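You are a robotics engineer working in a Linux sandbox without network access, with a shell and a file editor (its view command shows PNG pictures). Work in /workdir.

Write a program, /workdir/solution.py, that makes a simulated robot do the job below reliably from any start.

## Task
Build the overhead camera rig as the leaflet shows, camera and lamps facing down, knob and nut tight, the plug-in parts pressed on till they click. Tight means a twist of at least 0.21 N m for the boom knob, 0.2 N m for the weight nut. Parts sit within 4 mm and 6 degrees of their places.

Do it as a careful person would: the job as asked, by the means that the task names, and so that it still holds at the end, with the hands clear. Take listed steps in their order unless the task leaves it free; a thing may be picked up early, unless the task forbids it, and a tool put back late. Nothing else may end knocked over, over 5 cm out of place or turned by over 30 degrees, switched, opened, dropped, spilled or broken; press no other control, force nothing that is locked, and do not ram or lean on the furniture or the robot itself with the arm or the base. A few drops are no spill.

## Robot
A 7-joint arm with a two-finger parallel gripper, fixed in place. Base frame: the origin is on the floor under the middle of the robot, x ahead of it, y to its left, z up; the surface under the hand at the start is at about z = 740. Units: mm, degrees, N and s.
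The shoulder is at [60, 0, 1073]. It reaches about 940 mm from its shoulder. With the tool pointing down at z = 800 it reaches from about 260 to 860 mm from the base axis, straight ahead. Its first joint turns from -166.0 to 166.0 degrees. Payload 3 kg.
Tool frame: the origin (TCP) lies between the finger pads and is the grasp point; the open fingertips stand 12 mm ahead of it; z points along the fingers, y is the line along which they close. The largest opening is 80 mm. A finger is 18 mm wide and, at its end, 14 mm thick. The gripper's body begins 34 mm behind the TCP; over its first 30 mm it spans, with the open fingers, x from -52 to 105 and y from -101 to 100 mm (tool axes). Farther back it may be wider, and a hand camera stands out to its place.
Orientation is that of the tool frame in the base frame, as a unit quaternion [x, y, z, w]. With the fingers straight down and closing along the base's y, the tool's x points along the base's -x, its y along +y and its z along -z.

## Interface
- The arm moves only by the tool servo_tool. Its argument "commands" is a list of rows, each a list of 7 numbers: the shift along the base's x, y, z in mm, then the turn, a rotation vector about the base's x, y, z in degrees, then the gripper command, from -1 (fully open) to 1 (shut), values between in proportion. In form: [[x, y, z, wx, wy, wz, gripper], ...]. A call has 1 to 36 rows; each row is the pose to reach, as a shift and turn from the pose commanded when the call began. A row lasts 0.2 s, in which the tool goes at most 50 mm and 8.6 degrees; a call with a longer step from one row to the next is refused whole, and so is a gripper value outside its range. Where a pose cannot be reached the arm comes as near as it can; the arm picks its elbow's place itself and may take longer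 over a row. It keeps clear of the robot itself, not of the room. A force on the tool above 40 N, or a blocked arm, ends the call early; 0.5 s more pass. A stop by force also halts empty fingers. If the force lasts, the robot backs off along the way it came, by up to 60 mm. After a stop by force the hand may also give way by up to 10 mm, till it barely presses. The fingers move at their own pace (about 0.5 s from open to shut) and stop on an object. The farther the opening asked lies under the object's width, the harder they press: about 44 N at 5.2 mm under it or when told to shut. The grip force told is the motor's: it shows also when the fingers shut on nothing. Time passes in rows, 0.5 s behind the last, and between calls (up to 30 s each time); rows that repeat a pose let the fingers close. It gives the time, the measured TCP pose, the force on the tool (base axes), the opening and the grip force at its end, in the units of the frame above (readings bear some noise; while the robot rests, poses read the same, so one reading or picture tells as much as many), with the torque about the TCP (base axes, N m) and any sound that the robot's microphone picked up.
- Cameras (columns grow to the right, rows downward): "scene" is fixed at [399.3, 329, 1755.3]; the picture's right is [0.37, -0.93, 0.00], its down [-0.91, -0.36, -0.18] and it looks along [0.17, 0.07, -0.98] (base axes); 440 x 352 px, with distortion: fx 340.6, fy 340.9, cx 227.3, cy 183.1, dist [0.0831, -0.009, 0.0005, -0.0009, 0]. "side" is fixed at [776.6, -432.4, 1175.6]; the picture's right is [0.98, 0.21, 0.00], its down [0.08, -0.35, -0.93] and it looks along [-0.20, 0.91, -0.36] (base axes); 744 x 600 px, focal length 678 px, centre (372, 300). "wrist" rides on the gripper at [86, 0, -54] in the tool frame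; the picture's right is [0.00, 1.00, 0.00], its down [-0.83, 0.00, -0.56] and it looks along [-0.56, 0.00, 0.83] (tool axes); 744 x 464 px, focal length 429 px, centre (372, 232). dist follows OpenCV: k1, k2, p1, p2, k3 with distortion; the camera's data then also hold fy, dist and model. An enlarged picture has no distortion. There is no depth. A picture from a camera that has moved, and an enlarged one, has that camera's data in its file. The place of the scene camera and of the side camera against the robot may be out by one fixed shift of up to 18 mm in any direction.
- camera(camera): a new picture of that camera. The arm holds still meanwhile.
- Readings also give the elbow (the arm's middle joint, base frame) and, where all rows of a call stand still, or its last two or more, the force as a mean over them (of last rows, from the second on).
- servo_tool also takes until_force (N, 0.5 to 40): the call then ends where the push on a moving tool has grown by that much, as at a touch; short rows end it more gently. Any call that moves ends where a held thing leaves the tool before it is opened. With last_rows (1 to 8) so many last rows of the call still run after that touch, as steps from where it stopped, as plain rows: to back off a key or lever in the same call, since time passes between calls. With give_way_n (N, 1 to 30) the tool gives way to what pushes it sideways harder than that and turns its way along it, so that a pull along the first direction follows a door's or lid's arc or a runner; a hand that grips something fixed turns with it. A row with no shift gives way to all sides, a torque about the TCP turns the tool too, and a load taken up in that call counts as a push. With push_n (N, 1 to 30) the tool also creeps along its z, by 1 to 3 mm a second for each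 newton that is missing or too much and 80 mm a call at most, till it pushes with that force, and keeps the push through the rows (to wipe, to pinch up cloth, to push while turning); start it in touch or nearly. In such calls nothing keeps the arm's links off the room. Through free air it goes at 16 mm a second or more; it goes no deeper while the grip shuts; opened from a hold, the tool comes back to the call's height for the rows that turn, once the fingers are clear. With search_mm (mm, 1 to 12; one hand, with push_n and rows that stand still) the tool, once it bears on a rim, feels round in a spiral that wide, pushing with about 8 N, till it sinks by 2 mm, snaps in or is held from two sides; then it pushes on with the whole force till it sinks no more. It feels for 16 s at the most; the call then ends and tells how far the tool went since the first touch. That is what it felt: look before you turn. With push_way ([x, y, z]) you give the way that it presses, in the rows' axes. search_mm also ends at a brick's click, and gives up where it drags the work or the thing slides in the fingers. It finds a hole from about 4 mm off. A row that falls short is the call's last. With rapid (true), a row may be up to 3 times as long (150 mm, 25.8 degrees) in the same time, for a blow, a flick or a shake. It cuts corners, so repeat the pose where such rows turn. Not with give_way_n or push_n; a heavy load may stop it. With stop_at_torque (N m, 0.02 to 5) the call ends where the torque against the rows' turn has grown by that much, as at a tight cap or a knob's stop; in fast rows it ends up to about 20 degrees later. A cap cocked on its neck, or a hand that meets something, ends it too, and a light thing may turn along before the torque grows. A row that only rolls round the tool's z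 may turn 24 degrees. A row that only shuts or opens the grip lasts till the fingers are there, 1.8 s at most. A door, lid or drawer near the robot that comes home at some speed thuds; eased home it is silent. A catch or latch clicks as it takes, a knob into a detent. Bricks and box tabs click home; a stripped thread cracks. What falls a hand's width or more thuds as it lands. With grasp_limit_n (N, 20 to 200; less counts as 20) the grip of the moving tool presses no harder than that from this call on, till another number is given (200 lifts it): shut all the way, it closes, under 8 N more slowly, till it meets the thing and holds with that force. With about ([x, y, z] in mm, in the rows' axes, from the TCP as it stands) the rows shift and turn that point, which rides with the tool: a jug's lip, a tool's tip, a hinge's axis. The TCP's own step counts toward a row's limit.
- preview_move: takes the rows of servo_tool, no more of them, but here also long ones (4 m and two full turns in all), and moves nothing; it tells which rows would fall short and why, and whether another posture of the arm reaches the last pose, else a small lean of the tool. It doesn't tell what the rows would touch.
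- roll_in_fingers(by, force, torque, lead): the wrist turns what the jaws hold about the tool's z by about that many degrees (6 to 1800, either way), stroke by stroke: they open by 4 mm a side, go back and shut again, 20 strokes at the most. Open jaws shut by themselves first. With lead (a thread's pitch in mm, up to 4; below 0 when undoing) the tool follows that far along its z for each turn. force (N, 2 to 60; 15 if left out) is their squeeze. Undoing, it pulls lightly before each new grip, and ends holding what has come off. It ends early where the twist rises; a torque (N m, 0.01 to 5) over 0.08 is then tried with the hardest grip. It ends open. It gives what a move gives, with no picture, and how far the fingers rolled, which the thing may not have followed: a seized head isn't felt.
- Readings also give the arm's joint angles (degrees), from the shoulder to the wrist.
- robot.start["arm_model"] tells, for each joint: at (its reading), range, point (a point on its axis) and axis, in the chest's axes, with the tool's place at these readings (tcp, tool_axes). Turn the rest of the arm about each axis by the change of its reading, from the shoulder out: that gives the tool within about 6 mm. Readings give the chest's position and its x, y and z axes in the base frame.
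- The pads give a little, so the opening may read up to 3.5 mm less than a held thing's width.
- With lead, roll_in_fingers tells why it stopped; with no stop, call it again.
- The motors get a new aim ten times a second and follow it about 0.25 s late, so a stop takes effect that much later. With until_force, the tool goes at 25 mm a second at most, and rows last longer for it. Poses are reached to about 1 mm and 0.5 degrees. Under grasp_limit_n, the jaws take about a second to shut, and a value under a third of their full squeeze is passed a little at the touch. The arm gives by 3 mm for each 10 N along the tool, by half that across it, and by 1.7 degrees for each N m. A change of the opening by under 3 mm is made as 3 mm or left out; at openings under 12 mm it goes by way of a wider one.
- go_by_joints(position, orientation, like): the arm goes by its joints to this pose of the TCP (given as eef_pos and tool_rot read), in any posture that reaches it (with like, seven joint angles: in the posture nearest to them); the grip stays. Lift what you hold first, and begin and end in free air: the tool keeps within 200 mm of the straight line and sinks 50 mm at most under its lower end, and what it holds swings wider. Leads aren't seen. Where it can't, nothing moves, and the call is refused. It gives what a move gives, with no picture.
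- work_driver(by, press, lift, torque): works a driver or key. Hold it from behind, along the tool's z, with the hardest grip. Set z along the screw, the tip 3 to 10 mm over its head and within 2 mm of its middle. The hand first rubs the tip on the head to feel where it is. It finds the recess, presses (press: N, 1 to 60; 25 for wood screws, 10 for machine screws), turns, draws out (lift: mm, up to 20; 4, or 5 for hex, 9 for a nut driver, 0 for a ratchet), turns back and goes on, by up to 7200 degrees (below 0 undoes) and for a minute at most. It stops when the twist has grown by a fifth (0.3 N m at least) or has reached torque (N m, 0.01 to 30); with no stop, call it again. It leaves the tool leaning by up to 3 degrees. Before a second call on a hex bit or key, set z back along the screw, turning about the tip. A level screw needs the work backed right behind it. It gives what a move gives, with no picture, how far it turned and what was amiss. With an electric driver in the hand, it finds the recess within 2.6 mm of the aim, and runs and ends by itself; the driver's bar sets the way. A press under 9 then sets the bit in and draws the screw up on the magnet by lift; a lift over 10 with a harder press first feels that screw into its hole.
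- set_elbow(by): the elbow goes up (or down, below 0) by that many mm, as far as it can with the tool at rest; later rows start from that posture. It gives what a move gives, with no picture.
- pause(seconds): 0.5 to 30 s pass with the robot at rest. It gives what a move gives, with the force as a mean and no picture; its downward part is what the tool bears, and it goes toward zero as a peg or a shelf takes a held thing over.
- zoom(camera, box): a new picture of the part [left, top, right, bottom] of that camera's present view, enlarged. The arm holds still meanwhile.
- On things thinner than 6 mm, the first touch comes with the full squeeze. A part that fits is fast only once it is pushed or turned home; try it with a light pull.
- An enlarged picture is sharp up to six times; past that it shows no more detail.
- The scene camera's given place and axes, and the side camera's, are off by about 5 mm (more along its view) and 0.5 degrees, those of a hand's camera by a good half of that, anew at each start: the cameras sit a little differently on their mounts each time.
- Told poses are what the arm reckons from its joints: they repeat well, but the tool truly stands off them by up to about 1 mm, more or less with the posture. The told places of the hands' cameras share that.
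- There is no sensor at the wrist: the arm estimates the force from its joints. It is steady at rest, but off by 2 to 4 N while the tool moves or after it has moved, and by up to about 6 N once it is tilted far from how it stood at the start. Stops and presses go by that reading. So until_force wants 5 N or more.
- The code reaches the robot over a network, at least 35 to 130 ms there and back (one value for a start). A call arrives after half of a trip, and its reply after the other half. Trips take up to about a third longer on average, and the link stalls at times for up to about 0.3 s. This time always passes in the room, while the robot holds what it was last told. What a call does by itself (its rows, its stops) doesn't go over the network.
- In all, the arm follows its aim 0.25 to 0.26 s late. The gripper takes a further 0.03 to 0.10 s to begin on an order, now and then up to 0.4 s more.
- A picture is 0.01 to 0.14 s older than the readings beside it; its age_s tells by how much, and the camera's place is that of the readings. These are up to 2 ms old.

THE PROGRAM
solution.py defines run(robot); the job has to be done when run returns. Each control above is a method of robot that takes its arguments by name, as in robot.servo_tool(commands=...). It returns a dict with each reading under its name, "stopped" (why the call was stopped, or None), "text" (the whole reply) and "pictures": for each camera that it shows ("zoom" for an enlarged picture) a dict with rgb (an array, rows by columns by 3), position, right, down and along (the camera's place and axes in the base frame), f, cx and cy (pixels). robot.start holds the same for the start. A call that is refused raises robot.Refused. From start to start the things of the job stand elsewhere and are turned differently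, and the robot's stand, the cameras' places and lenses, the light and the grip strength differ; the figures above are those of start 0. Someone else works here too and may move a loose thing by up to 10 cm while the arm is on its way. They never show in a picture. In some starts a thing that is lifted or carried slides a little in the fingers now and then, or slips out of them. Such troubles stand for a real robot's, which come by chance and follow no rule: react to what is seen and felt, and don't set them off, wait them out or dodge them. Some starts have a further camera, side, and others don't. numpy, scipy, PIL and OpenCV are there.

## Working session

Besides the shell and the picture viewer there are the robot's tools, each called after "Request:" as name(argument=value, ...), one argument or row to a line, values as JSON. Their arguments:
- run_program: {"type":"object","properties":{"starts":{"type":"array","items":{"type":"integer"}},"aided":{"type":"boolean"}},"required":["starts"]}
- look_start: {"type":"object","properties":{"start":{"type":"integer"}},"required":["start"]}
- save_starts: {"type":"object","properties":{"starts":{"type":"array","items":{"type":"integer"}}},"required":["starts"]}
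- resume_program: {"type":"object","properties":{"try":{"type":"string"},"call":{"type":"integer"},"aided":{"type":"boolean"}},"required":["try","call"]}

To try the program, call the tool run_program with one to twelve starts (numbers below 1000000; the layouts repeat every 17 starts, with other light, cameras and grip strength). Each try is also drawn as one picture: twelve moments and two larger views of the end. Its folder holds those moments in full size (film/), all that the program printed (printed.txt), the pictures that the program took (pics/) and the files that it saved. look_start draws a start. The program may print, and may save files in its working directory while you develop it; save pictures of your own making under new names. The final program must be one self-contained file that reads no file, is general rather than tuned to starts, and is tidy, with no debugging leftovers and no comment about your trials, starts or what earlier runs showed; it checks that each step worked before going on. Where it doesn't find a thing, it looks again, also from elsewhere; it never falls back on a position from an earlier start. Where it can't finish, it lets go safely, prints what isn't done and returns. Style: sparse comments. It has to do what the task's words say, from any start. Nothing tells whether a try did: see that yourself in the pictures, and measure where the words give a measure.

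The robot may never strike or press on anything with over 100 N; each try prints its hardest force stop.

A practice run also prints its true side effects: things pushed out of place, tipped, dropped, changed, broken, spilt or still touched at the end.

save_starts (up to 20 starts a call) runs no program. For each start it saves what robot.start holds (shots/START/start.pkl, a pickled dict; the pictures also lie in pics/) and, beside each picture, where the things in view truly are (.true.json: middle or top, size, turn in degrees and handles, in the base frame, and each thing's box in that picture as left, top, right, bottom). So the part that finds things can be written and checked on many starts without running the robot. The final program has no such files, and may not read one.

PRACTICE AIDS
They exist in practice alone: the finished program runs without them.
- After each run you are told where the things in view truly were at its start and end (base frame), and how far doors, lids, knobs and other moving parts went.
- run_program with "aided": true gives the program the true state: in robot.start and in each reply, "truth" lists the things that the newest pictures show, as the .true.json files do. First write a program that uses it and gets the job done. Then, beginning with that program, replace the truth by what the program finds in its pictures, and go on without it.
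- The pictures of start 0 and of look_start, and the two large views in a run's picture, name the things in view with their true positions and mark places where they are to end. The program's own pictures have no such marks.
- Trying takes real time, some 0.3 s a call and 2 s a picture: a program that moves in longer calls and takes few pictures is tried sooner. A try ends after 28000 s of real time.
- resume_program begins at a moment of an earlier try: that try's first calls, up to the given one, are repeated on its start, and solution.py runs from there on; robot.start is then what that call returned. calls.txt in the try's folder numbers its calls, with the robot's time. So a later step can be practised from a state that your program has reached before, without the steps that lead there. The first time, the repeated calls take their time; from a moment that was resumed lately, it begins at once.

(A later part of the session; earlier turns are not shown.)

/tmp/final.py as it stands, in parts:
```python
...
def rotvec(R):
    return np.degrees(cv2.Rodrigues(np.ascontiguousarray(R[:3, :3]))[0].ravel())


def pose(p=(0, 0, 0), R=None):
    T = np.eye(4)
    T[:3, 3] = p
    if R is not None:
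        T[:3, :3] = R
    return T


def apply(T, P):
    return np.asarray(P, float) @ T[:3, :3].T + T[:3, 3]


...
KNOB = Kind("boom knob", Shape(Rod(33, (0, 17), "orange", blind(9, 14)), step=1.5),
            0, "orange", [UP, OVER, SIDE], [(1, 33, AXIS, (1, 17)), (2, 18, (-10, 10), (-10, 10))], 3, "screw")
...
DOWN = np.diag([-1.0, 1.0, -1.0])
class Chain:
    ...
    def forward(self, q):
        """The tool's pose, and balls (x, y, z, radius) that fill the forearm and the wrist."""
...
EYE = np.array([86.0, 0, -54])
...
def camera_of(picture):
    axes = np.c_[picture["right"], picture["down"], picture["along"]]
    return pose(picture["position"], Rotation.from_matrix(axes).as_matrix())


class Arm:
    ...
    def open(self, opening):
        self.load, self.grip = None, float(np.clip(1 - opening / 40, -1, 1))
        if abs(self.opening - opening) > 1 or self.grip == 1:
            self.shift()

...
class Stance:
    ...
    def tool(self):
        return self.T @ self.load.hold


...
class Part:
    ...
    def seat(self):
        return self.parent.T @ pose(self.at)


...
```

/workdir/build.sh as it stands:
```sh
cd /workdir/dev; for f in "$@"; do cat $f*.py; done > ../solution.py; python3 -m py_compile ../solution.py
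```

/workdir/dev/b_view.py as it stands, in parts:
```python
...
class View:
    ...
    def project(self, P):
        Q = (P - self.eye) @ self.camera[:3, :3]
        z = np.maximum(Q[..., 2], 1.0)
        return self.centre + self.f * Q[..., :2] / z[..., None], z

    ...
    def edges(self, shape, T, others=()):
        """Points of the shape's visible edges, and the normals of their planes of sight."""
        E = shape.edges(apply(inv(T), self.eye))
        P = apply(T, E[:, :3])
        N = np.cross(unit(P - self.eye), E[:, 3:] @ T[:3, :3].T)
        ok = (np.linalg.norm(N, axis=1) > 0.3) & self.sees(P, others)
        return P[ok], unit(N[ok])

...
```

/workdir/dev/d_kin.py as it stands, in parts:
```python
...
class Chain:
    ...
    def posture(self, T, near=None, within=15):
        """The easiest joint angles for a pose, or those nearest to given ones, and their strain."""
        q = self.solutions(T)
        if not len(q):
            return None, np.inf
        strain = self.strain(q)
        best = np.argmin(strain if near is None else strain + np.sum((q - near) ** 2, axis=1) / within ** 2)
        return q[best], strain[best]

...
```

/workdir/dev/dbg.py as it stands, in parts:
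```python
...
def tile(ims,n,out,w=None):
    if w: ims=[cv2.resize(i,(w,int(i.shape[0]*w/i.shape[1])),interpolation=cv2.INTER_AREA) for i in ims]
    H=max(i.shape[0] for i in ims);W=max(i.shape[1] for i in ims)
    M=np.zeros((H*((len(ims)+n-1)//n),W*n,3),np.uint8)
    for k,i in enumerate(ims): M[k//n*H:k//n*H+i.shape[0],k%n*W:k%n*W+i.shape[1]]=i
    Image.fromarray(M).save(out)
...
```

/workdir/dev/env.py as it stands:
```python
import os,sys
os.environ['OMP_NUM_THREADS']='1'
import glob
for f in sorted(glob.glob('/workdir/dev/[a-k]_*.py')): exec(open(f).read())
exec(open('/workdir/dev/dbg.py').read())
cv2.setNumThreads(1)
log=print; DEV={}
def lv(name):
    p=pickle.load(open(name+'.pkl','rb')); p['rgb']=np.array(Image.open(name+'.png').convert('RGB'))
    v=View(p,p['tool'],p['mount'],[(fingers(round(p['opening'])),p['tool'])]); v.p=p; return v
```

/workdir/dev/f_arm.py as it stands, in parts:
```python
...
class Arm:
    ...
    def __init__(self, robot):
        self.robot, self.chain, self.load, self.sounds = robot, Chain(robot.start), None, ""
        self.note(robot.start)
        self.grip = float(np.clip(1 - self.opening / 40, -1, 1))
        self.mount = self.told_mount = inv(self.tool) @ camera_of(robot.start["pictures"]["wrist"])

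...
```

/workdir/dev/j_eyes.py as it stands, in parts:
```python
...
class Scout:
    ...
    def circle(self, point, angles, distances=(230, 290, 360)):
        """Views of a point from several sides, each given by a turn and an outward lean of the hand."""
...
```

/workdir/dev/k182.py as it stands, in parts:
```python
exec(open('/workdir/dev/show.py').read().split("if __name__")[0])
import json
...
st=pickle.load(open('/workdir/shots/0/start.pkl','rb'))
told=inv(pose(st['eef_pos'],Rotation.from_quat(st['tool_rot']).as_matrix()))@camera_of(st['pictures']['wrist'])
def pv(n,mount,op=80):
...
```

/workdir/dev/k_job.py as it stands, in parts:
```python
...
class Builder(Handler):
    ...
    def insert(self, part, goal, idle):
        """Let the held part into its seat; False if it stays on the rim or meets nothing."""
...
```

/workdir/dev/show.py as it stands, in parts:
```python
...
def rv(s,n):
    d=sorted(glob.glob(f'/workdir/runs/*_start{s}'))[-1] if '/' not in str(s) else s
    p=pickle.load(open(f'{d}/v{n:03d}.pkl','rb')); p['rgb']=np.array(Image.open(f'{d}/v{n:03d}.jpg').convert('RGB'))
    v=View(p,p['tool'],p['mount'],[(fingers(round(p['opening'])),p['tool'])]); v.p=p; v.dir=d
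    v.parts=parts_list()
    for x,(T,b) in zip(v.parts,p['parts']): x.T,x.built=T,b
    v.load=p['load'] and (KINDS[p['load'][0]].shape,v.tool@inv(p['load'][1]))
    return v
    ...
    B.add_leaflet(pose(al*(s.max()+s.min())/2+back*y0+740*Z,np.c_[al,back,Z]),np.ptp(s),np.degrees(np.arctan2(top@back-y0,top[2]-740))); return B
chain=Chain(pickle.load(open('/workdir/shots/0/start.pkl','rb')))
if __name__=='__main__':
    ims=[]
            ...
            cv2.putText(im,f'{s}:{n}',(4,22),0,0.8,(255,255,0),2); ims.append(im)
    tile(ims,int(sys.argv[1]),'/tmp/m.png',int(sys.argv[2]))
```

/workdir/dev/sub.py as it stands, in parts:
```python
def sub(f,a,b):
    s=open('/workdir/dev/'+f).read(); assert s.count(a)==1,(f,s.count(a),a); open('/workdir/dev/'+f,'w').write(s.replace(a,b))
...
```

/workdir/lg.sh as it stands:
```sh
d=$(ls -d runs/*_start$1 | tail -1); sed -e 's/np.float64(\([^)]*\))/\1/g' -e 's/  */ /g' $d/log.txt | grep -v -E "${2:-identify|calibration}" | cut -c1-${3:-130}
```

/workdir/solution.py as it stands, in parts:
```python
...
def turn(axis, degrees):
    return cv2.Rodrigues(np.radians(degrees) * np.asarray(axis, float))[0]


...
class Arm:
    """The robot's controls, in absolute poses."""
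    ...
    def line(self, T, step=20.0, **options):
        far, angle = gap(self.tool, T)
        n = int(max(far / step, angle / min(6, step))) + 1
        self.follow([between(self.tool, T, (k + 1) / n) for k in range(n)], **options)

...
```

Request:
run_program(
  starts=[182],
  aided=true,
)

```text
start 182: the program ran to its end; ended at 497 s after 314 calls; force stops 0; side effects: rig knob is still touched; picture: runs/035_start182/film.png
truly, at the start (base frame, mm): rig base middle [545.0, 402.0, 761.0], turned -42.0 degrees; boom arm middle [717.0, 449.0, 768.0], turned -48.0 degrees; counterweight middle [397.0, 354.0, 745.0], turned 98.0 degrees; counterweight middle [485.0, 235.0, 745.0], turned 22.0 degrees; counterweight middle [589.0, 249.0, 745.0], turned 17.0 degrees; small camera middle [726.0, 123.0, 761.0], turned 164.0 degrees; puck lamp middle [377.0, 611.0, 755.0], turned -160.0 degrees; puck lamp middle [433.0, 792.0, 755.0], turned -70.0 degrees; thick pole middle [522.0, 666.0, 753.0], turned 46.0 degrees; thin pole middle [369.0, 693.0, 796.0], turned -35.0 degrees; boom knob middle [614.0, 603.0, 749.0], turned 98.0 degrees; weight nut middle [650.0, 279.0, 748.0], turned -79.0 degrees; camera battery middle [498.0, 548.0, 749.0], turned 134.0 degrees; plug-in microphone middle [396.0, 194.0, 750.0], turned 13.0 degrees; foam windshield middle [629.0, 202.0, 755.0], turned 176.0 degrees
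truly, at the end (base frame, mm): rig base middle [545.0, 402.0, 761.0], turned -42.0 degrees; boom arm middle [574.0, 433.0, 952.0], turned 48.0 degrees; counterweight middle [397.0, 354.0, 745.0], turned 98.0 degrees; counterweight middle [485.0, 235.0, 745.0], turned 22.0 degrees; counterweight middle [589.0, 249.0, 745.0], turned 17.0 degrees; small camera middle [726.0, 123.0, 761.0], turned 164.0 degrees; puck lamp middle [377.0, 611.0, 755.0], turned -160.0 degrees; puck lamp middle [433.0, 792.0, 755.0], turned -70.0 degrees; thick pole middle [545.0, 402.0, 813.0], turned -42.0 degrees; thin pole middle [545.0, 402.0, 902.0], turned -132.0 degrees; boom knob middle [545.0, 401.0, 962.0], turned 11.0 degrees; weight nut middle [650.0, 279.0, 748.0], turned -79.0 degrees; camera battery middle [498.0, 548.0, 749.0], turned 134.0 degrees; plug-in microphone middle [396.0, 194.0, 750.0], turned 13.0 degrees; foam windshield middle [629.0, 202.0, 755.0], turned 176.0 degrees; leaflet middle [837.0, 595.0, 882.0], turned -45.0 degrees
Stopped: probe ends here.
Not done: boom knob, counterweight, counterweight, counterweight, weight nut, camera, battery, lamp, lamp, microphone, windshield
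```

```bash
cd /workdir && cp final_v1.py solution.py; sh lg.sh 182 "identify|examine" 150 | tail -62
```

```text
150|17 gauge 0.85 0.95 [-0.2 -1.1 -1.4] [-0.2 -1. -0. ]
164|20 gauge 0.9 0.96 [ 0. -0.1 0.4] [-0.1 -0.6 0.1]
164|20 track 0.84 [0.7 0.1]
164|20 aim 0.74 [-0.1 0.1 0.3] [0.1 0.1 0.2]
166|21 gauge 0.9 0.96 [ 0.1 -0. 0.1] [-0. -0.1 0. ]
170|21 goal thick pole [548.3 397.8 827.5] [548.2 397.3 852.5] [ 3.2 -1.3 67.1] [ 66.4 -0.4 167.3]
175|21 press 8 [-3.7 -3.3 9.2] [ 0.5 -0.5 23. ] 
179|21 press 12 [-2.5 -2.6 12.9] [ 0.6 -0.6 23. ] 
200|21 felt [-2.4 -0.6 0. ]
213|21 press 11 [-0.6 1.7 11.7] [-0.8 0.9 1.7] 
215|21 reply None snap
215|21 press 31 [ 2.2 3.5 17.8] [-0. 1.3 0.4] snap
226|24 track 0.65 [0.3 0.1]
226|24 aim 0.0 [0. 0. 0.] [0. 0. 0.]
226|24 judge thick pole 0.84 0.49 [-0.3 0.1 0.4] 0.2 True
226|24 fetch thin pole [(0.0, 0), (0.0, 0)] [ 0. 0. 83.2]
249|26 grip thin pole 23 22.3 35.7 [ 0.1 -0.9 1.7]
249|27 gauge 0.64 0.72 [-1. -1.3 -1.1] [-1.2 1. -0.4]
259|30 gauge 0.69 0.81 [-0.1 -0.1 2.7] [ 0.3 -1. 0.2]
259|30 track 0.87 [1.1 0.1]
259|30 aim 0.78 [ 0.1 -0.1 0.5] [ 0.1 -0. -0.1]
262|31 gauge 0.77 0.83 [ 0. -0. 0.] [ 0. 0.1 -0.1]
266|31 goal thin pole [545.7 402.3 930.2] [545.7 402.5 952.1] [ 1. -1.4 84.8] [ 0.1 -1.3 179.7]
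273|31 press 8 [-1.9 -1.4 8.1] [0.5 0.3 2. ] 
278|31 reply None snap
278|31 press 31 [-4.2 -3. 22.2] [-0.6 0.4 0.5] snap
289|34 track 0.64 [0.4 0.1]
289|34 aim 0.78 [ 0.2 -0.2 -0.1] [-0. -0. -0.3]
289|34 judge thin pole 0.83 0.94 [-0.2 0. 1. ] 0.3 True
289|34 fetch boom [(3.8, 0), (0.3, 0)] [ 0. 0. 14.9]
314|36 grip boom 32 31.9 36.2 [-0.4 -0.6 1.4]
314|37 gauge 0.8 0.86 [-2.2 -1.1 -0.3] [0. 0.5 0.1]
326|40 gauge 0.77 0.83 [ 0.2 -0.2 0.5] [-0.1 -3.3 0. ]
326|40 track 0.81 [0.7 0.2]
326|40 aim 0.69 [-0. 0. 0.5] [-0.1 -0.1 -0.2]
330|41 gauge 0.8 0.86 [-0.2 -0. 0.1] [-0. -0.6 0. ]
332|41 goal boom [548.2 402. 940.9] [548. 402. 976.] [ 2.2 -1.3 15.3] [ 5.2 0.1 -179.8]
340|41 press 8 [-3. 1.2 9.2] [-0.5 1.2 18.1] 
344|41 press 12 [-4.2 0.2 13. ] [-0.7 1.3 17.9] 
355|41 felt [-1.7 0.1 0. ]
363|41 press 11 [-1.1 -0.3 12.1] [-2. 0.6 0.7] 
372|44 track 0.6 [0.4 0.5]
372|44 aim 0.56 [-0.1 0.1 -0.2] [ 0. -0. 0.2]
372|44 judge boom 0.8 0.9 [ 0.6 0.4 -0.6] 2.5 True
372|44 aside boom knob [309.2 496. 740.2] 1 [6.8, 3.4]
401|46 grip boom knob 33 31.3 35.7 [-1.7 -0.5 2.7]
401|47 gauge 0.77 0.83 [-1.5 -1.1 -0.2] [ 0.1 -0.3 0.1]
416|48 gauge 0.77 0.83 [ 0.1 -0.1 0.1] [ 0. 0.1 -0. ]
425|48 press 5 [ 0.2 -0.4 5.5] [-0.2 0.4 -0.4] 
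429|49 fetch boom knob [(0.0, 0), (0.0, 0)] [ 0. 0. 19.8]
445|51 grip boom knob 33 31.3 35.4 [-0.1 -0. 1. ]
445|52 gauge 0.71 0.85 [-2.9 -1.1 0.5] [ 0.2 -0.7 0. ]
454|55 gauge 0.84 0.9 [-0. -0.1 -0. ] [0. 0.1 0. ]
454|55 track 0.6 [0.7 0.4]
454|55 aim 0.6 [ 0.3 -0.6 0.1] [-0. -0. 0.4]
456|56 gauge 0.75 0.81 [ 0.2 -0. -0.1] [ 0. -0. 0.]
460|56 goal boom knob [547.2 398.1 965.4] [546.8 398.6 981.3] [-2.8 1.2 20.2] [0.3 0.6 0. ]
466|56 press 8 [-0.6 -1.8 9.1] [ 0.3 0.4 12.6] 
469|56 press 12 [-2.2 -4. 12.3] [ 0.3 0.7 12.6] 
490|56 felt [-2.4 -0.6 0. ]
496|56 press 11 [ 1.3 4.8 11.8] [-1.9 2.7 6.8] 
496|57 END cpu 33
```

```bash
cd /workdir && python3 - <<'E'
exec(open('/workdir/dev/show.py').read().split("if __name__")[0])
np.set_printoptions(precision=1,suppress=True)
ims=[]
for n in (51,52,53,54,55,56,57):
    v=rv(182,n); k=v.parts[4]
    print(n,'tool',v.tool[:3,3],rotvec(v.tool[:3,:3]@DOWN),'seat',k.seat[:3,3],'knob',v.load[1][:3,3] if v.load else k.T[:3,3], 'in tool', inv(v.p['load'][1])[:3,3] if v.load else '')
print(v.mount[:3,3], rotvec(v.mount))
for n,m in ((51,51),(53,53),(54,56),(55,56),(56,57),(57,57)):
    v=rv(182,n); w=rv(182,m); S=3
    uv=v.project(apply(v.tool,(0,0,12)) if n in(51,53,57) else w.parts[4].seat[:3,3]+10*Z if n<56 else apply(v.tool,(0,0,20)))[0]
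    x0,y0=int(np.clip(uv[0]-100,0,544)),int(np.clip(uv[1]-90,0,284))
    if n==51: x0,y0=272,200
    im=cv2.resize(v.rgb[y0:y0+180,x0:x0+200],None,fx=S,fy=S,interpolation=cv2.INTER_CUBIC)
    items=[p.item for p in w.parts if p.T is not None]; L=[(KNOB.shape,v.tool@inv(w.p['load'][1]))] if w.load else []
    for it in items+L:
        P,_=v.edges(*it,[o for o in items+L if o is not it])
        for u in v.project(P)[0]: cv2.circle(im,tuple(np.round((u+.5-(x0,y0))*S).astype(int).tolist()),1,(0,255,0),-1)
    cv2.putText(im,str(n),(4,22),0,0.8,(255,255,0),2); ims.append(im)
tile(ims,3,'/tmp/m.png',600)
E
```

```text
51 tool [308.6 492.9 789.5] [ -0.3  -0.1 105.1] seat [545.8 401.3 944.6] knob [308.6 495.3 740.2] in tool 
52 tool [308.6 493.5 759.8] [  0.   -0.3 105.1] seat [545.8 401.3 944.6] knob [308.6 493.5 740. ] in tool [-0.   0.  19.8]
53 tool [309.  493.7 779.6] [  0.   -0.3 105.1] seat [545.8 401.3 944.6] knob [309.4 497.1 759.3] in tool [-3.2 -1.2 20.3]
54 tool [486.2 398.1 991.4] [ -0.8   0.3 122.4] seat [545.8 401.3 944.6] knob [485.7 401.2 971.1] in tool [-3.2 -1.2 20.3]
55 tool [528.1 425.6 992. ] [ -0.6   0.6 123. ] seat [545.8 401.3 944.6] knob [527.4 428.7 971.6] in tool [-3.2 -1.2 20.3]
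56 tool [547.9 396.  984.4] [ -0.7   0.6 122.5] seat [546.5 401.7 945.1] knob [547.3 399.2 964.1] in tool [-3.2 -1.3 20.3]
57 tool [545.9 399.  972.2] [ -1.    0.3 122.7] seat [546.5 401.7 945.1] knob [545.6 402.  952. ] in tool [-3.  -1.3 20.2]
[ 85.7  -1.8 -58.7] [-26.8 -26.9  86.8]
```

View /tmp/m.png

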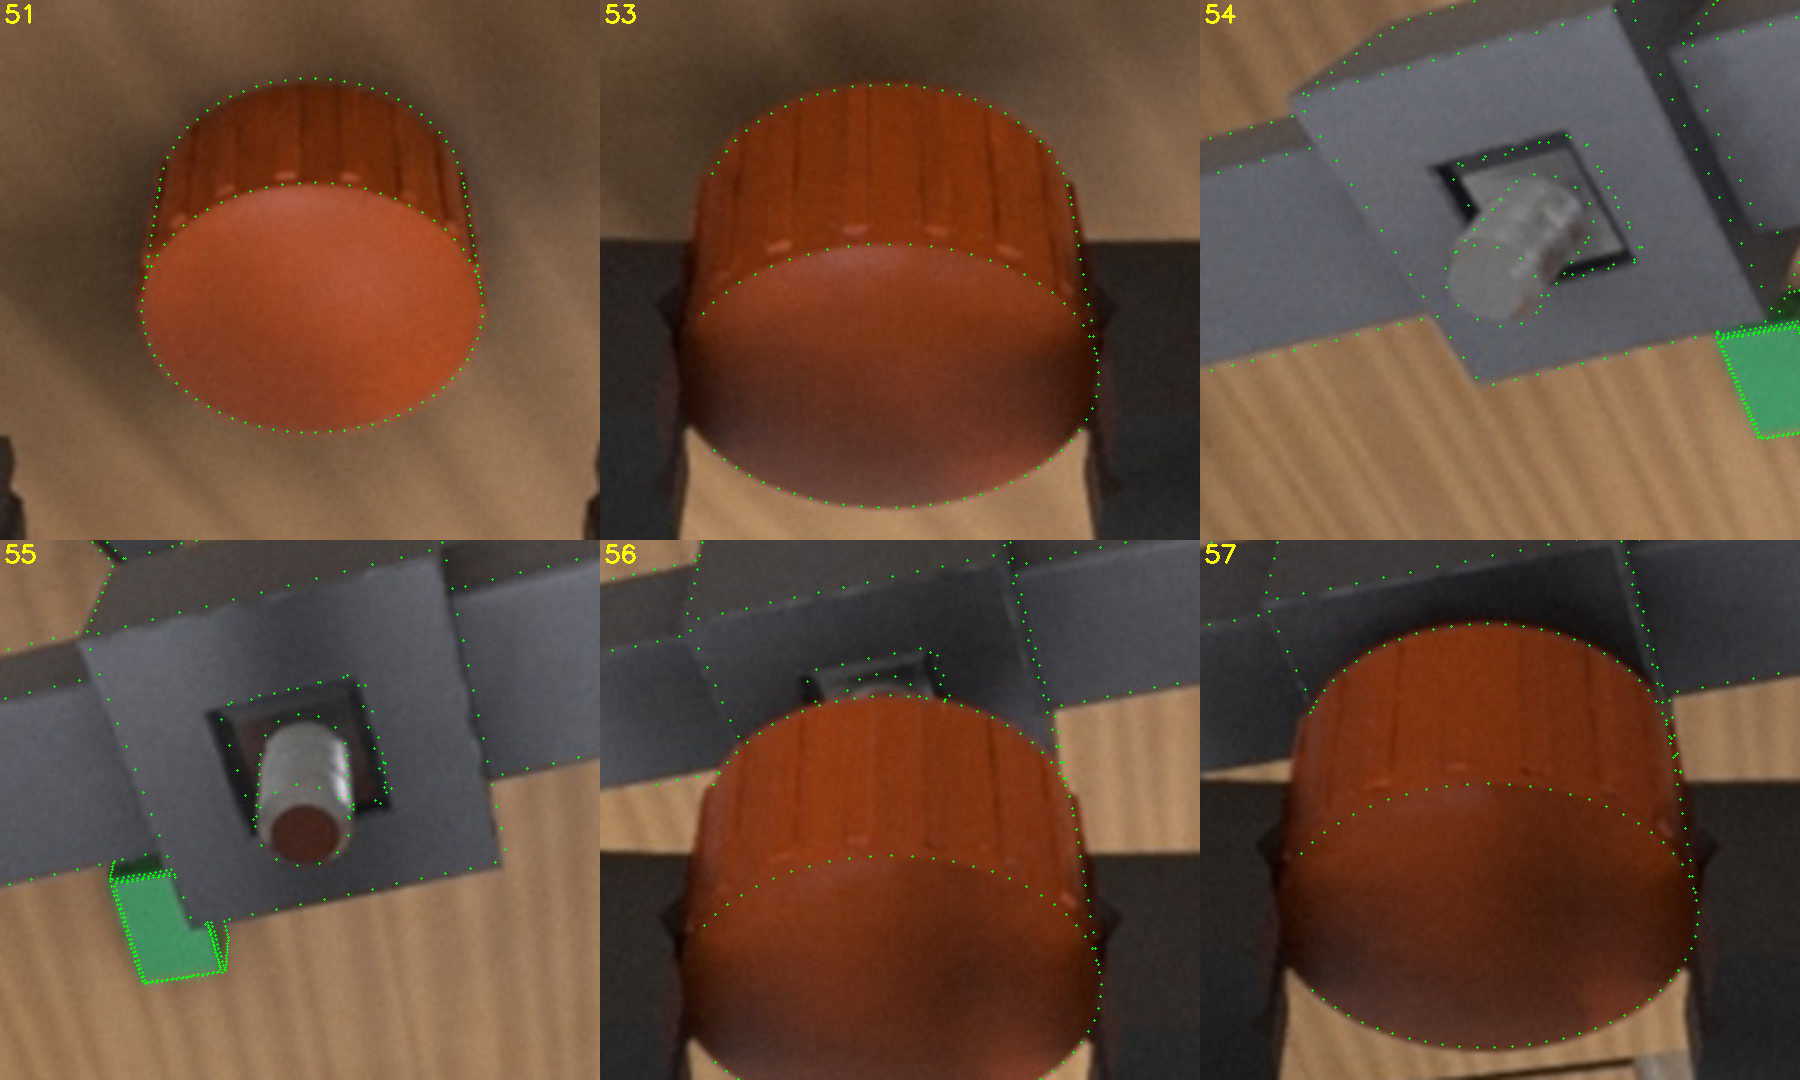

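```bash
cd /workdir && python3 - <<'E'
exec(open('/workdir/dev/show.py').read().split("if __name__")[0])
import json
np.set_printoptions(precision=1,suppress=True)
for f in sorted(glob.glob('/workdir/shots/*/start.pkl'))[:10]:
    st=pickle.load(open(f,'rb'))
    T=pose(st['eef_pos'],Rotation.from_quat(st['tool_rot']).as_matrix()); M=inv(T)@camera_of(st['pictures']['wrist'])
    print(f.split('/')[-2],M[:3,3],rotvec(M),'fk',(inv(chain.forward(np.array(st['joint angles']))[0])@T)[:3,3], end=' | ')
    print(sorted(k for k in st['pictures']['wrist'] if k!='rgb') if f.endswith('/0/start.pkl') else '')
for d in sorted(glob.glob('/workdir/runs/030_*'))+['/workdir/runs/035_start182']:
    E=[]
    for f in sorted(glob.glob(d+'/v*.pkl')):
        p=pickle.load(open(f,'rb')); D=inv(chain.forward(p['q'])[0])@p['tool']; E.append([*D[:3,3],*rotvec(D)])
    E=np.array(E); print(d[-8:],np.median(E,axis=0),E.std(axis=0),'mount',p['mount'][:3,3])
print(open('/workdir/runs/035_start182/pics/000_wrist.json').read().replace('\n','').replace(' ',''))
E
```

```text
0 [ 86.8   0.3 -54.3] [-26.8 -26.8  87.1] fk [ 0.5 -0.1  0.4] | ['age_s', 'along', 'cx', 'cy', 'down', 'f', 'position', 'right']
1 [ 86.   -0.7 -54.1] [-26.8 -26.8  87.1] fk [-0.3  0.1 -0.4] | 
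10 [ 84.9  -0.6 -54.3] [-26.8 -26.8  87.1] fk [0.1 0.5 0. ] | 
11 [ 85.7  -0.8 -54.2] [-26.7 -26.8  87. ] fk [ 0.2 -0.4 -0. ] | 
12 [ 87.   -0.2 -54.2] [-26.7 -26.7  87.1] fk [ 0.1 -0.1  0.2] | 
13 [ 87.1  -0.5 -54.2] [-26.8 -26.8  87. ] fk [ 0.1  0.  -0.1] | 
14 [ 87.2   0.  -54. ] [-26.9 -26.8  87.2] fk [ 0.3 -0.2  0.2] | 
15 [ 86.8   1.1 -54. ] [-26.9 -26.8  87.1] fk [ 0.1 -0.   0. ] | 
16 [ 86.3   0.6 -54.1] [-26.9 -26.8  87.1] fk [ 0.1  0.4 -0.5] | 
2 [ 86.5   1.  -54.3] [-26.8 -26.8  87. ] fk [-0.2  0.4  0.2] | 
start145 [ 0.6  0.2  0.1 -0.  -0.   0. ] [0.7 0.6 0.4 0.  0.  0.1] mount [ 88.2  -1.6 -63.1]
start154 [ 0.8 -0.8  0.3 -0.  -0.1  0. ] [0.5 0.6 0.4 0.1 0.1 0.1] mount [ 88.6  -0.3 -55.9]
start155 [ 0.2  0.3 -0.1 -0.  -0.   0.1] [0.7 0.7 0.4 0.1 0.1 0.1] mount [ 90.   -1.5 -57.1]
start157 [ 0.5 -0.3  0.2 -0.   0.  -0. ] [0.6 0.6 0.4 0.1 0.  0.1] mount [ 81.3  -2.4 -54.5]
start159 [-0.5  0.1  0.3  0.1 -0.   0. ] [0.8 0.8 0.5 0.1 0.1 0.1] mount [ 88.3   1.3 -51.8]
start160 [ 0.7  0.   0.2 -0.   0.1  0.1] [0.8 0.7 0.4 0.1 0.1 0.1] mount [ 80.6  -0.1 -50.6]
start161 [ 0.8  0.2  0.2 -0.  -0.   0. ] [0.6 0.7 0.4 0.  0.1 0.1] mount [ 84.7  -4.8 -53.4]
start162 [ 0.6 -0.3  0.2  0.   0.   0. ] [0.6 0.8 0.4 0.1 0.1 0. ] mount [ 84.    1.7 -58.4]
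start163 [ 0.6 -0.2  0.3  0.  -0.  -0. ] [0.6 0.7 0.4 0.1 0.1 0.1] mount [ 87.7   2.1 -58.1]
start165 [-0.7  0.5  0.2  0.  -0.   0. ] [0.7 0.7 0.5 0.  0.  0.1] mount [ 87.   -3.3 -53.8]
start167 [ 0.5 -0.7  0.3  0.   0.   0. ] [0.6 0.7 0.5 0.1 0.1 0.1] mount [ 85.    0.6 -52.9]
start168 [ 0.6 -0.2  0.3 -0.   0.   0. ] [0.7 0.7 0.4 0.1 0.1 0. ] mount [ 85.1  -1.6 -56.6]
start182 [ 1.1  0.6  0.2  0.   0.1 -0. ] [0.9 0.8 0.4 0.1 0.1 0.1] mount [ 85.7  -1.8 -58.7]
{"position":[242.2,453.1,1111.7],"right":[0.0013,1.0,-0.0003],"down":[0.8263,-0.001,0.5632],"along":[0.5632,-0.0009,-0.8263],"f":428.7,"cx":372.0,"cy":232.0,"age_s":0.089}
```

```bash
cd /workdir && sh build.sh a_ b_ c_ d_k e_ f_ && cat >> solution.py <<'E'
def run(robot):
    np.set_printoptions(precision=2, suppress=True, linewidth=200)
    arm = Arm(robot)
    N = pose((86, 0, -54), arm.told_mount[:3, :3])
    def show(tag):
        r = robot.camera(camera="wrist")
        C = camera_of(r["pictures"]["wrist"])
        d = C[:3, 3] - apply(arm.tool, N[:3, 3])
        extra = np.array(r["eef_pos"]) - arm.tool[:3, 3] if "eef_pos" in r else sorted(r)
        print(tag, arm.tool[:3, 3].round(), "base", d, "tool", d @ arm.tool[:3, :3], extra if tag == "start" or "eef_pos" in r else "")
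    show("start")
    arm.line(pose((500, 350, 1100), DOWN), 40)
    for yaw in (0, 60, 120, 60, 0):
        arm.line(pose((500, 350, 1100), turn(Z, yaw) @ DOWN), 40); show(f"yaw {yaw}")
    show("again")
    robot.pause(seconds=2); show("paused")
    for p in ((520, 350, 1100), (560, 350, 1100), (560, 250, 1100), (560, 250, 1000), (450, 100, 1000)):
        arm.line(pose(p, DOWN), 40); show("at")
E
python3 -m py_compile solution.py
```

```text
(no output)
```

Request:
run_program(
  starts=[182],
  aided=true,
)

```text
start 182: the program ran to its end; ended at 28 s after 25 calls; force stops 0; side effects: none; picture: runs/036_start182/film.png
truly, at the start (base frame, mm): rig base middle [545.0, 402.0, 761.0], turned -42.0 degrees; boom arm middle [717.0, 449.0, 768.0], turned -48.0 degrees; counterweight middle [397.0, 354.0, 745.0], turned 98.0 degrees; counterweight middle [485.0, 235.0, 745.0], turned 22.0 degrees; counterweight middle [589.0, 249.0, 745.0], turned 17.0 degrees; small camera middle [726.0, 123.0, 761.0], turned 164.0 degrees; puck lamp middle [377.0, 611.0, 755.0], turned -160.0 degrees; puck lamp middle [433.0, 792.0, 755.0], turned -70.0 degrees; thick pole middle [522.0, 666.0, 753.0], turned 46.0 degrees; thin pole middle [369.0, 693.0, 796.0], turned -35.0 degrees; boom knob middle [614.0, 603.0, 749.0], turned 98.0 degrees; weight nut middle [650.0, 279.0, 748.0], turned -79.0 degrees; camera battery middle [498.0, 548.0, 749.0], turned 134.0 degrees; plug-in microphone middle [396.0, 194.0, 750.0], turned 13.0 degrees; foam windshield middle [629.0, 202.0, 755.0], turned 176.0 degrees
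truly, at the end (base frame, mm): rig base middle [545.0, 402.0, 761.0], turned -42.0 degrees; boom arm middle [717.0, 449.0, 768.0], turned -48.0 degrees; counterweight middle [397.0, 354.0, 745.0], turned 98.0 degrees; counterweight middle [485.0, 235.0, 745.0], turned 22.0 degrees; counterweight middle [589.0, 249.0, 745.0], turned 17.0 degrees; small camera middle [726.0, 123.0, 761.0], turned 164.0 degrees; puck lamp middle [377.0, 611.0, 755.0], turned -160.0 degrees; puck lamp middle [433.0, 792.0, 755.0], turned -70.0 degrees; thick pole middle [522.0, 666.0, 753.0], turned 46.0 degrees; thin pole middle [369.0, 693.0, 796.0], turned -35.0 degrees; boom knob middle [614.0, 603.0, 749.0], turned 98.0 degrees; weight nut middle [650.0, 279.0, 748.0], turned -79.0 degrees; camera battery middle [498.0, 548.0, 749.0], turned 134.0 degrees; plug-in microphone middle [396.0, 194.0, 750.0], turned 13.0 degrees; foam windshield middle [629.0, 202.0, 755.0], turned 176.0 degrees; corn cob round middle [829.0, 84.0, 759.0], turned -45.0 degrees
start [ 328.  454. 1058.] base [ 0.6 -0.8  0.2] tool [-0.6 -0.8 -0.2] ['pictures', 'stopped', 'taken', 'text', 'truth']
yaw 0 [ 500.  350. 1099.] base [ 0.4 -1.1  0.1] tool [-0.4 -1.1 -0.1] 
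yaw 60 [ 500.  350. 1100.] base [ 0.68 -1.1   0.15] tool [ 0.62 -1.13 -0.15] 
yaw 120 [ 500.  350. 1100.] base [ 0.95 -0.92  0.2 ] tool [ 1.27 -0.37 -0.2 ] 
yaw 60 [ 500.  350. 1100.] base [ 0.68 -1.17  0.18] tool [ 0.68 -1.17 -0.17] 
yaw 0 [ 500.  350. 1100.] base [ 0.4  -0.94  0.1 ] tool [-0.4  -0.95 -0.1 ] 
again [ 500.  350. 1100.] base [ 0.4  -0.94  0.1 ] tool [-0.4  -0.95 -0.1 ] 
paused [ 500.  350. 1100.] base [ 0.4  -0.94  0.1 ] tool [-0.4  -0.95 -0.1 ] 
at [ 520.  350. 1099.] base [ 0.19 -1.09  0.13] tool [-0.2  -1.09 -0.13] 
at [ 560.  350. 1100.] base [ 0.22 -1.15  0.54] tool [-0.22 -1.15 -0.54] 
at [ 559.  250. 1100.] base [ 0.61 -1.05  0.37] tool [-0.6  -1.05 -0.37] 
at [ 560.  250. 1000.] base [ 0.3  -0.91  0.1 ] tool [-0.3  -0.91 -0.1 ] 
at [ 450.  100. 1000.] base [ 0.48 -0.54  0.16] tool [-0.48 -0.54 -0.16]
```

```bash
cd /workdir && cp final_v1.py solution.py
```

```text
(no output)
```

```bash
cd /workdir; python3 - <<'E'
exec(open('/workdir/dev/show.py').read().split("if __name__")[0])
import json
np.set_printoptions(precision=2,suppress=True)
for d in sorted(glob.glob('/workdir/runs/030_*'))+['/workdir/runs/035_start182']:
    js=sorted(glob.glob(d+'/pics/*_wrist.json'),key=lambda f:int(f.split('/')[-1].split('_')[0]))[1:]; ps=sorted(glob.glob(d+'/v*.pkl'))
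    calls=[l.split()[-1] for l in open(d+'/calls.txt')]; before=[]
    for i,c in enumerate(calls):
        if c=='camera':
            j=i-1
            while calls[j]=='camera': j-=1
            before.append(calls[j])
    if len(js)!=len(ps): print(d,len(js),len(ps)); continue
    E=np.array([np.array(json.load(open(j))['position'])-apply(chain.forward(pickle.load(open(p,'rb'))['q'])[0],EYE) for j,p in zip(js,ps)])
    m=np.median(E,axis=0); r=np.linalg.norm(E-m,axis=1); g=np.array(before)=='go_by_joints'
    print(d[-8:],'offset',m,'servo',np.percentile(r[~g],[50,90,100]),'joints',np.percentile(r[g],[50,90,100]))
E
```

```text
start145 offset [ 0.57 -0.67 -0.73] servo [0.64 1.08 1.46] joints [0.71 0.77 1.11]
start154 offset [0.63 0.2  0.04] servo [0.6  0.99 1.41] joints [0.68 0.99 1.06]
start155 offset [ 0.35 -0.78  0.07] servo [0.54 0.93 1.32] joints [0.54 0.9  1.18]
start157 offset [ 0.22  0.73 -0.49] servo [1.17 1.75 2.37] joints [1.11 1.51 1.63]
start159 offset [-1.19  0.41  0.02] servo [0.61 0.95 1.3 ] joints [0.62 0.83 1.04]
start160 offset [ 0.98 -0.17  0.09] servo [0.53 0.88 1.34] joints [0.54 0.86 1.04]
start161 offset [ 0.76  0.25 -0.01] servo [0.57 0.95 1.29] joints [0.53 0.86 1.13]
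start162 offset [0.72 0.14 0.06] servo [0.6  0.96 1.36] joints [0.68 1.07 1.34]
start163 offset [0.53 0.66 0.  ] servo [0.6  1.   1.54] joints [0.57 1.11 1.31]
start165 offset [-0.84 -0.24  0.1 ] servo [0.61 0.97 1.49] joints [0.64 0.84 1.  ]
start167 offset [0.45 0.64 0.16] servo [0.56 0.98 1.32] joints [0.67 1.05 1.37]
start168 offset [ 0.89 -0.04  0.09] servo [0.57 0.92 1.23] joints [0.54 0.84 1.03]
start182 offset [ 0.57 -0.97  0.07] servo [0.56 0.98 1.2 ] joints [0.61 0.88 1.22]
```

```bash
cd /workdir && cat dev/sub.py && grep -n "told_mount" dev/[a-z]_*.py && python3 - <<'E'
import sys; sys.path.insert(0,'/workdir/dev')
from sub import sub
sub('f_arm.py' if False else '/workdir/dev/f_arm.py','''        self.mount = self.told_mount = inv(self.tool) @ camera_of(robot.start["pictures"]["wrist"])''',
'''        self.mount = inv(self.tool) @ camera_of(robot.start["pictures"]["wrist"])
        self.told_axes = self.mount[:3, :3]''') if 0 else None
E
sh lg.sh 145 | grep -E "press (31|33|25)" | cut -c1-90; cat > solution.py <<'E'
import pickle
def run(robot):
    s = robot.start
    print(s["eef_pos"], s["contact_force"], s["opening"])
    r = robot.camera(camera="wrist")
    pickle.dump((s["eef_pos"], r["pictures"]["wrist"]), open("probe.pkl", "wb"))
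    print([t for t in r["truth"] if "knob" in t["name"]])
E
```

```text
def sub(f,a,b):
    s=open('/workdir/dev/'+f).read(); assert s.count(a)==1,(f,s.count(a),a); open('/workdir/dev/'+f,'w').write(s.replace(a,b))
def cut(f,a,b,new):
    s=open('/workdir/dev/'+f).read(); i=s.index(a); j=s.index(b,i+1) if b else len(s); open('/workdir/dev/'+f,'w').write(s[:i]+new+s[j:])
dev/f_arm.py:37:        self.mount = self.told_mount = inv(self.tool) @ camera_of(robot.start["pictures"]["wrist"])
dev/f_arm.py:112:        tool = camera_of(picture) @ inv(self.told_mount)
dev/x_drop.py:6:    DROP["rng"] = DROP["rng"] or np.random.default_rng(int(abs(self.arm.told_mount[0, 3]) * 1000 + abs(self.base.T[0, 3])))
202|23 press 25 [-5.8 6.7 25.8] [-0.7 0.5 0.8] 
264|31 press 31 [-2.4 5.4 21.2] [0.6 0.7 0.4] snap
325|41 press 31 [-2.2 6.1 25. ] [0.7 0. 0.3] snap
1299|130 press 31 [-1.9 4.4 21.4] [-0.6 -0.6 -0.1] snap
1529|163 press 31 [-2.4 3.4 21.3] [-0.1 0.6 0. ] snap
1589|173 press 31 [3.5 0.3 3.4] [ 1.4 0.4 -0.1] snap
```

Request:
resume_program(
  try="031_start182",
  call=342,
  aided=true,
)

```text
start 182: the program ran to its end; ended at 559 s after 1 calls; force stops 0; side effects: none; picture: runs/037_start182/film.png
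truly, at the start (base frame, mm): rig base middle [545.0, 402.0, 761.0], turned -42.0 degrees; boom arm middle [717.0, 449.0, 768.0], turned -48.0 degrees; counterweight middle [397.0, 354.0, 745.0], turned 98.0 degrees; counterweight middle [485.0, 235.0, 745.0], turned 22.0 degrees; counterweight middle [589.0, 249.0, 745.0], turned 17.0 degrees; small camera middle [726.0, 123.0, 761.0], turned 164.0 degrees; puck lamp middle [377.0, 611.0, 755.0], turned -160.0 degrees; puck lamp middle [433.0, 792.0, 755.0], turned -70.0 degrees; thick pole middle [522.0, 666.0, 753.0], turned 46.0 degrees; thin pole middle [369.0, 693.0, 796.0], turned -35.0 degrees; boom knob middle [614.0, 603.0, 749.0], turned 98.0 degrees; weight nut middle [650.0, 279.0, 748.0], turned -79.0 degrees; camera battery middle [498.0, 548.0, 749.0], turned 134.0 degrees; plug-in microphone middle [396.0, 194.0, 750.0], turned 13.0 degrees; foam windshield middle [629.0, 202.0, 755.0], turned 176.0 degrees
truly, at the end (base frame, mm): rig base middle [545.0, 402.0, 761.0], turned -42.0 degrees; boom arm middle [574.0, 434.0, 952.0], turned 48.0 degrees; counterweight middle [397.0, 354.0, 745.0], turned 98.0 degrees; counterweight middle [485.0, 235.0, 745.0], turned 22.0 degrees; counterweight middle [589.0, 249.0, 745.0], turned 17.0 degrees; small camera middle [726.0, 123.0, 761.0], turned 164.0 degrees; puck lamp middle [377.0, 611.0, 755.0], turned -160.0 degrees; puck lamp middle [433.0, 792.0, 755.0], turned -70.0 degrees; thick pole middle [545.0, 402.0, 813.0], turned -42.0 degrees; thin pole middle [545.0, 402.0, 902.0], turned -42.0 degrees; boom knob middle [235.0, 966.0, 759.0], turned 108.0 degrees; weight nut middle [650.0, 279.0, 748.0], turned -79.0 degrees; camera battery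 middle [498.0, 548.0, 749.0], turned 134.0 degrees; plug-in microphone middle [396.0, 194.0, 750.0], turned 13.0 degrees; foam windshield middle [629.0, 202.0, 755.0], turned 176.0 degrees; leaflet middle [837.0, 595.0, 882.0], turned -45.0 degrees
[550.5, 402.5, 973.1] [0.1, -2.0, 0.9] 41.2
[{'name': 'boom knob', 'centre': [240.0, 934.0, 757.0], 'size': [33.0, 33.0, 18.0], 'yaw': 116.0, 'tilt': 89, 'foot_top_z': [734.0, 780.0]}]
```

```bash
cd /workdir && cp final_v1.py solution.py; ls runs | tail -2; ls runs/037_start182 runs/037_start182/pics | head -20
```

```text
036_start182
037_start182
runs/037_start182:
calls.txt
film
film.png
pics
printed.txt
probe.pkl
solution.py

runs/037_start182/pics:
387_wrist.json
387_wrist.png
```

```bash
cd /workdir && cp runs/037_start182/solution.py solution.py
```

```text
(no output)
```

Request:
resume_program(
  try="031_start182",
  call=341,
  aided=true,
)

```text
start 182: the program ran to its end; ended at 557 s after 1 calls; force stops 0; side effects: rig knob is still touched; picture: runs/038_start182/film.png
truly, at the start (base frame, mm): rig base middle [545.0, 402.0, 761.0], turned -42.0 degrees; boom arm middle [717.0, 449.0, 768.0], turned -48.0 degrees; counterweight middle [397.0, 354.0, 745.0], turned 98.0 degrees; counterweight middle [485.0, 235.0, 745.0], turned 22.0 degrees; counterweight middle [589.0, 249.0, 745.0], turned 17.0 degrees; small camera middle [726.0, 123.0, 761.0], turned 164.0 degrees; puck lamp middle [377.0, 611.0, 755.0], turned -160.0 degrees; puck lamp middle [433.0, 792.0, 755.0], turned -70.0 degrees; thick pole middle [522.0, 666.0, 753.0], turned 46.0 degrees; thin pole middle [369.0, 693.0, 796.0], turned -35.0 degrees; boom knob middle [614.0, 603.0, 749.0], turned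 98.0 degrees; weight nut middle [650.0, 279.0, 748.0], turned -79.0 degrees; camera battery middle [498.0, 548.0, 749.0], turned 134.0 degrees; plug-in microphone middle [396.0, 194.0, 750.0], turned 13.0 degrees; foam windshield middle [629.0, 202.0, 755.0], turned 176.0 degrees
truly, at the end (base frame, mm): rig base middle [545.0, 402.0, 761.0], turned -42.0 degrees; boom arm middle [574.0, 434.0, 952.0], turned 48.0 degrees; counterweight middle [397.0, 354.0, 745.0], turned 98.0 degrees; counterweight middle [485.0, 235.0, 745.0], turned 22.0 degrees; counterweight middle [589.0, 249.0, 745.0], turned 17.0 degrees; small camera middle [726.0, 123.0, 761.0], turned 164.0 degrees; puck lamp middle [377.0, 611.0, 755.0], turned -160.0 degrees; puck lamp middle [433.0, 792.0, 755.0], turned -70.0 degrees; thick pole middle [545.0, 402.0, 813.0], turned -42.0 degrees; thin pole middle [545.0, 402.0, 902.0], turned -42.0 degrees; boom knob middle [548.0, 403.0, 964.0], turned 76.0 degrees; weight nut middle [650.0, 279.0, 748.0], turned -79.0 degrees; camera battery middle [498.0, 548.0, 749.0], turned 134.0 degrees; plug-in microphone middle [396.0, 194.0, 750.0], turned 13.0 degrees; foam windshield middle [629.0, 202.0, 755.0], turned 176.0 degrees; leaflet middle [837.0, 595.0, 882.0], turned -45.0 degrees
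[550.6, 402.6, 974.4] [-0.4, -1.0, 4.8] 31.3
[{'name': 'boom knob', 'centre': [548.0, 403.0, 964.0], 'size': [33.0, 33.0, 18.0], 'yaw': 76.0, 'tilt': 13, 'foot_top_z': [951.0, 978.0]}]
```

```bash
cd /workdir && cp final_v1.py solution.py; cp runs/038_start182/pics/*_wrist.png /tmp/m.png
```

```text
(no output)
```

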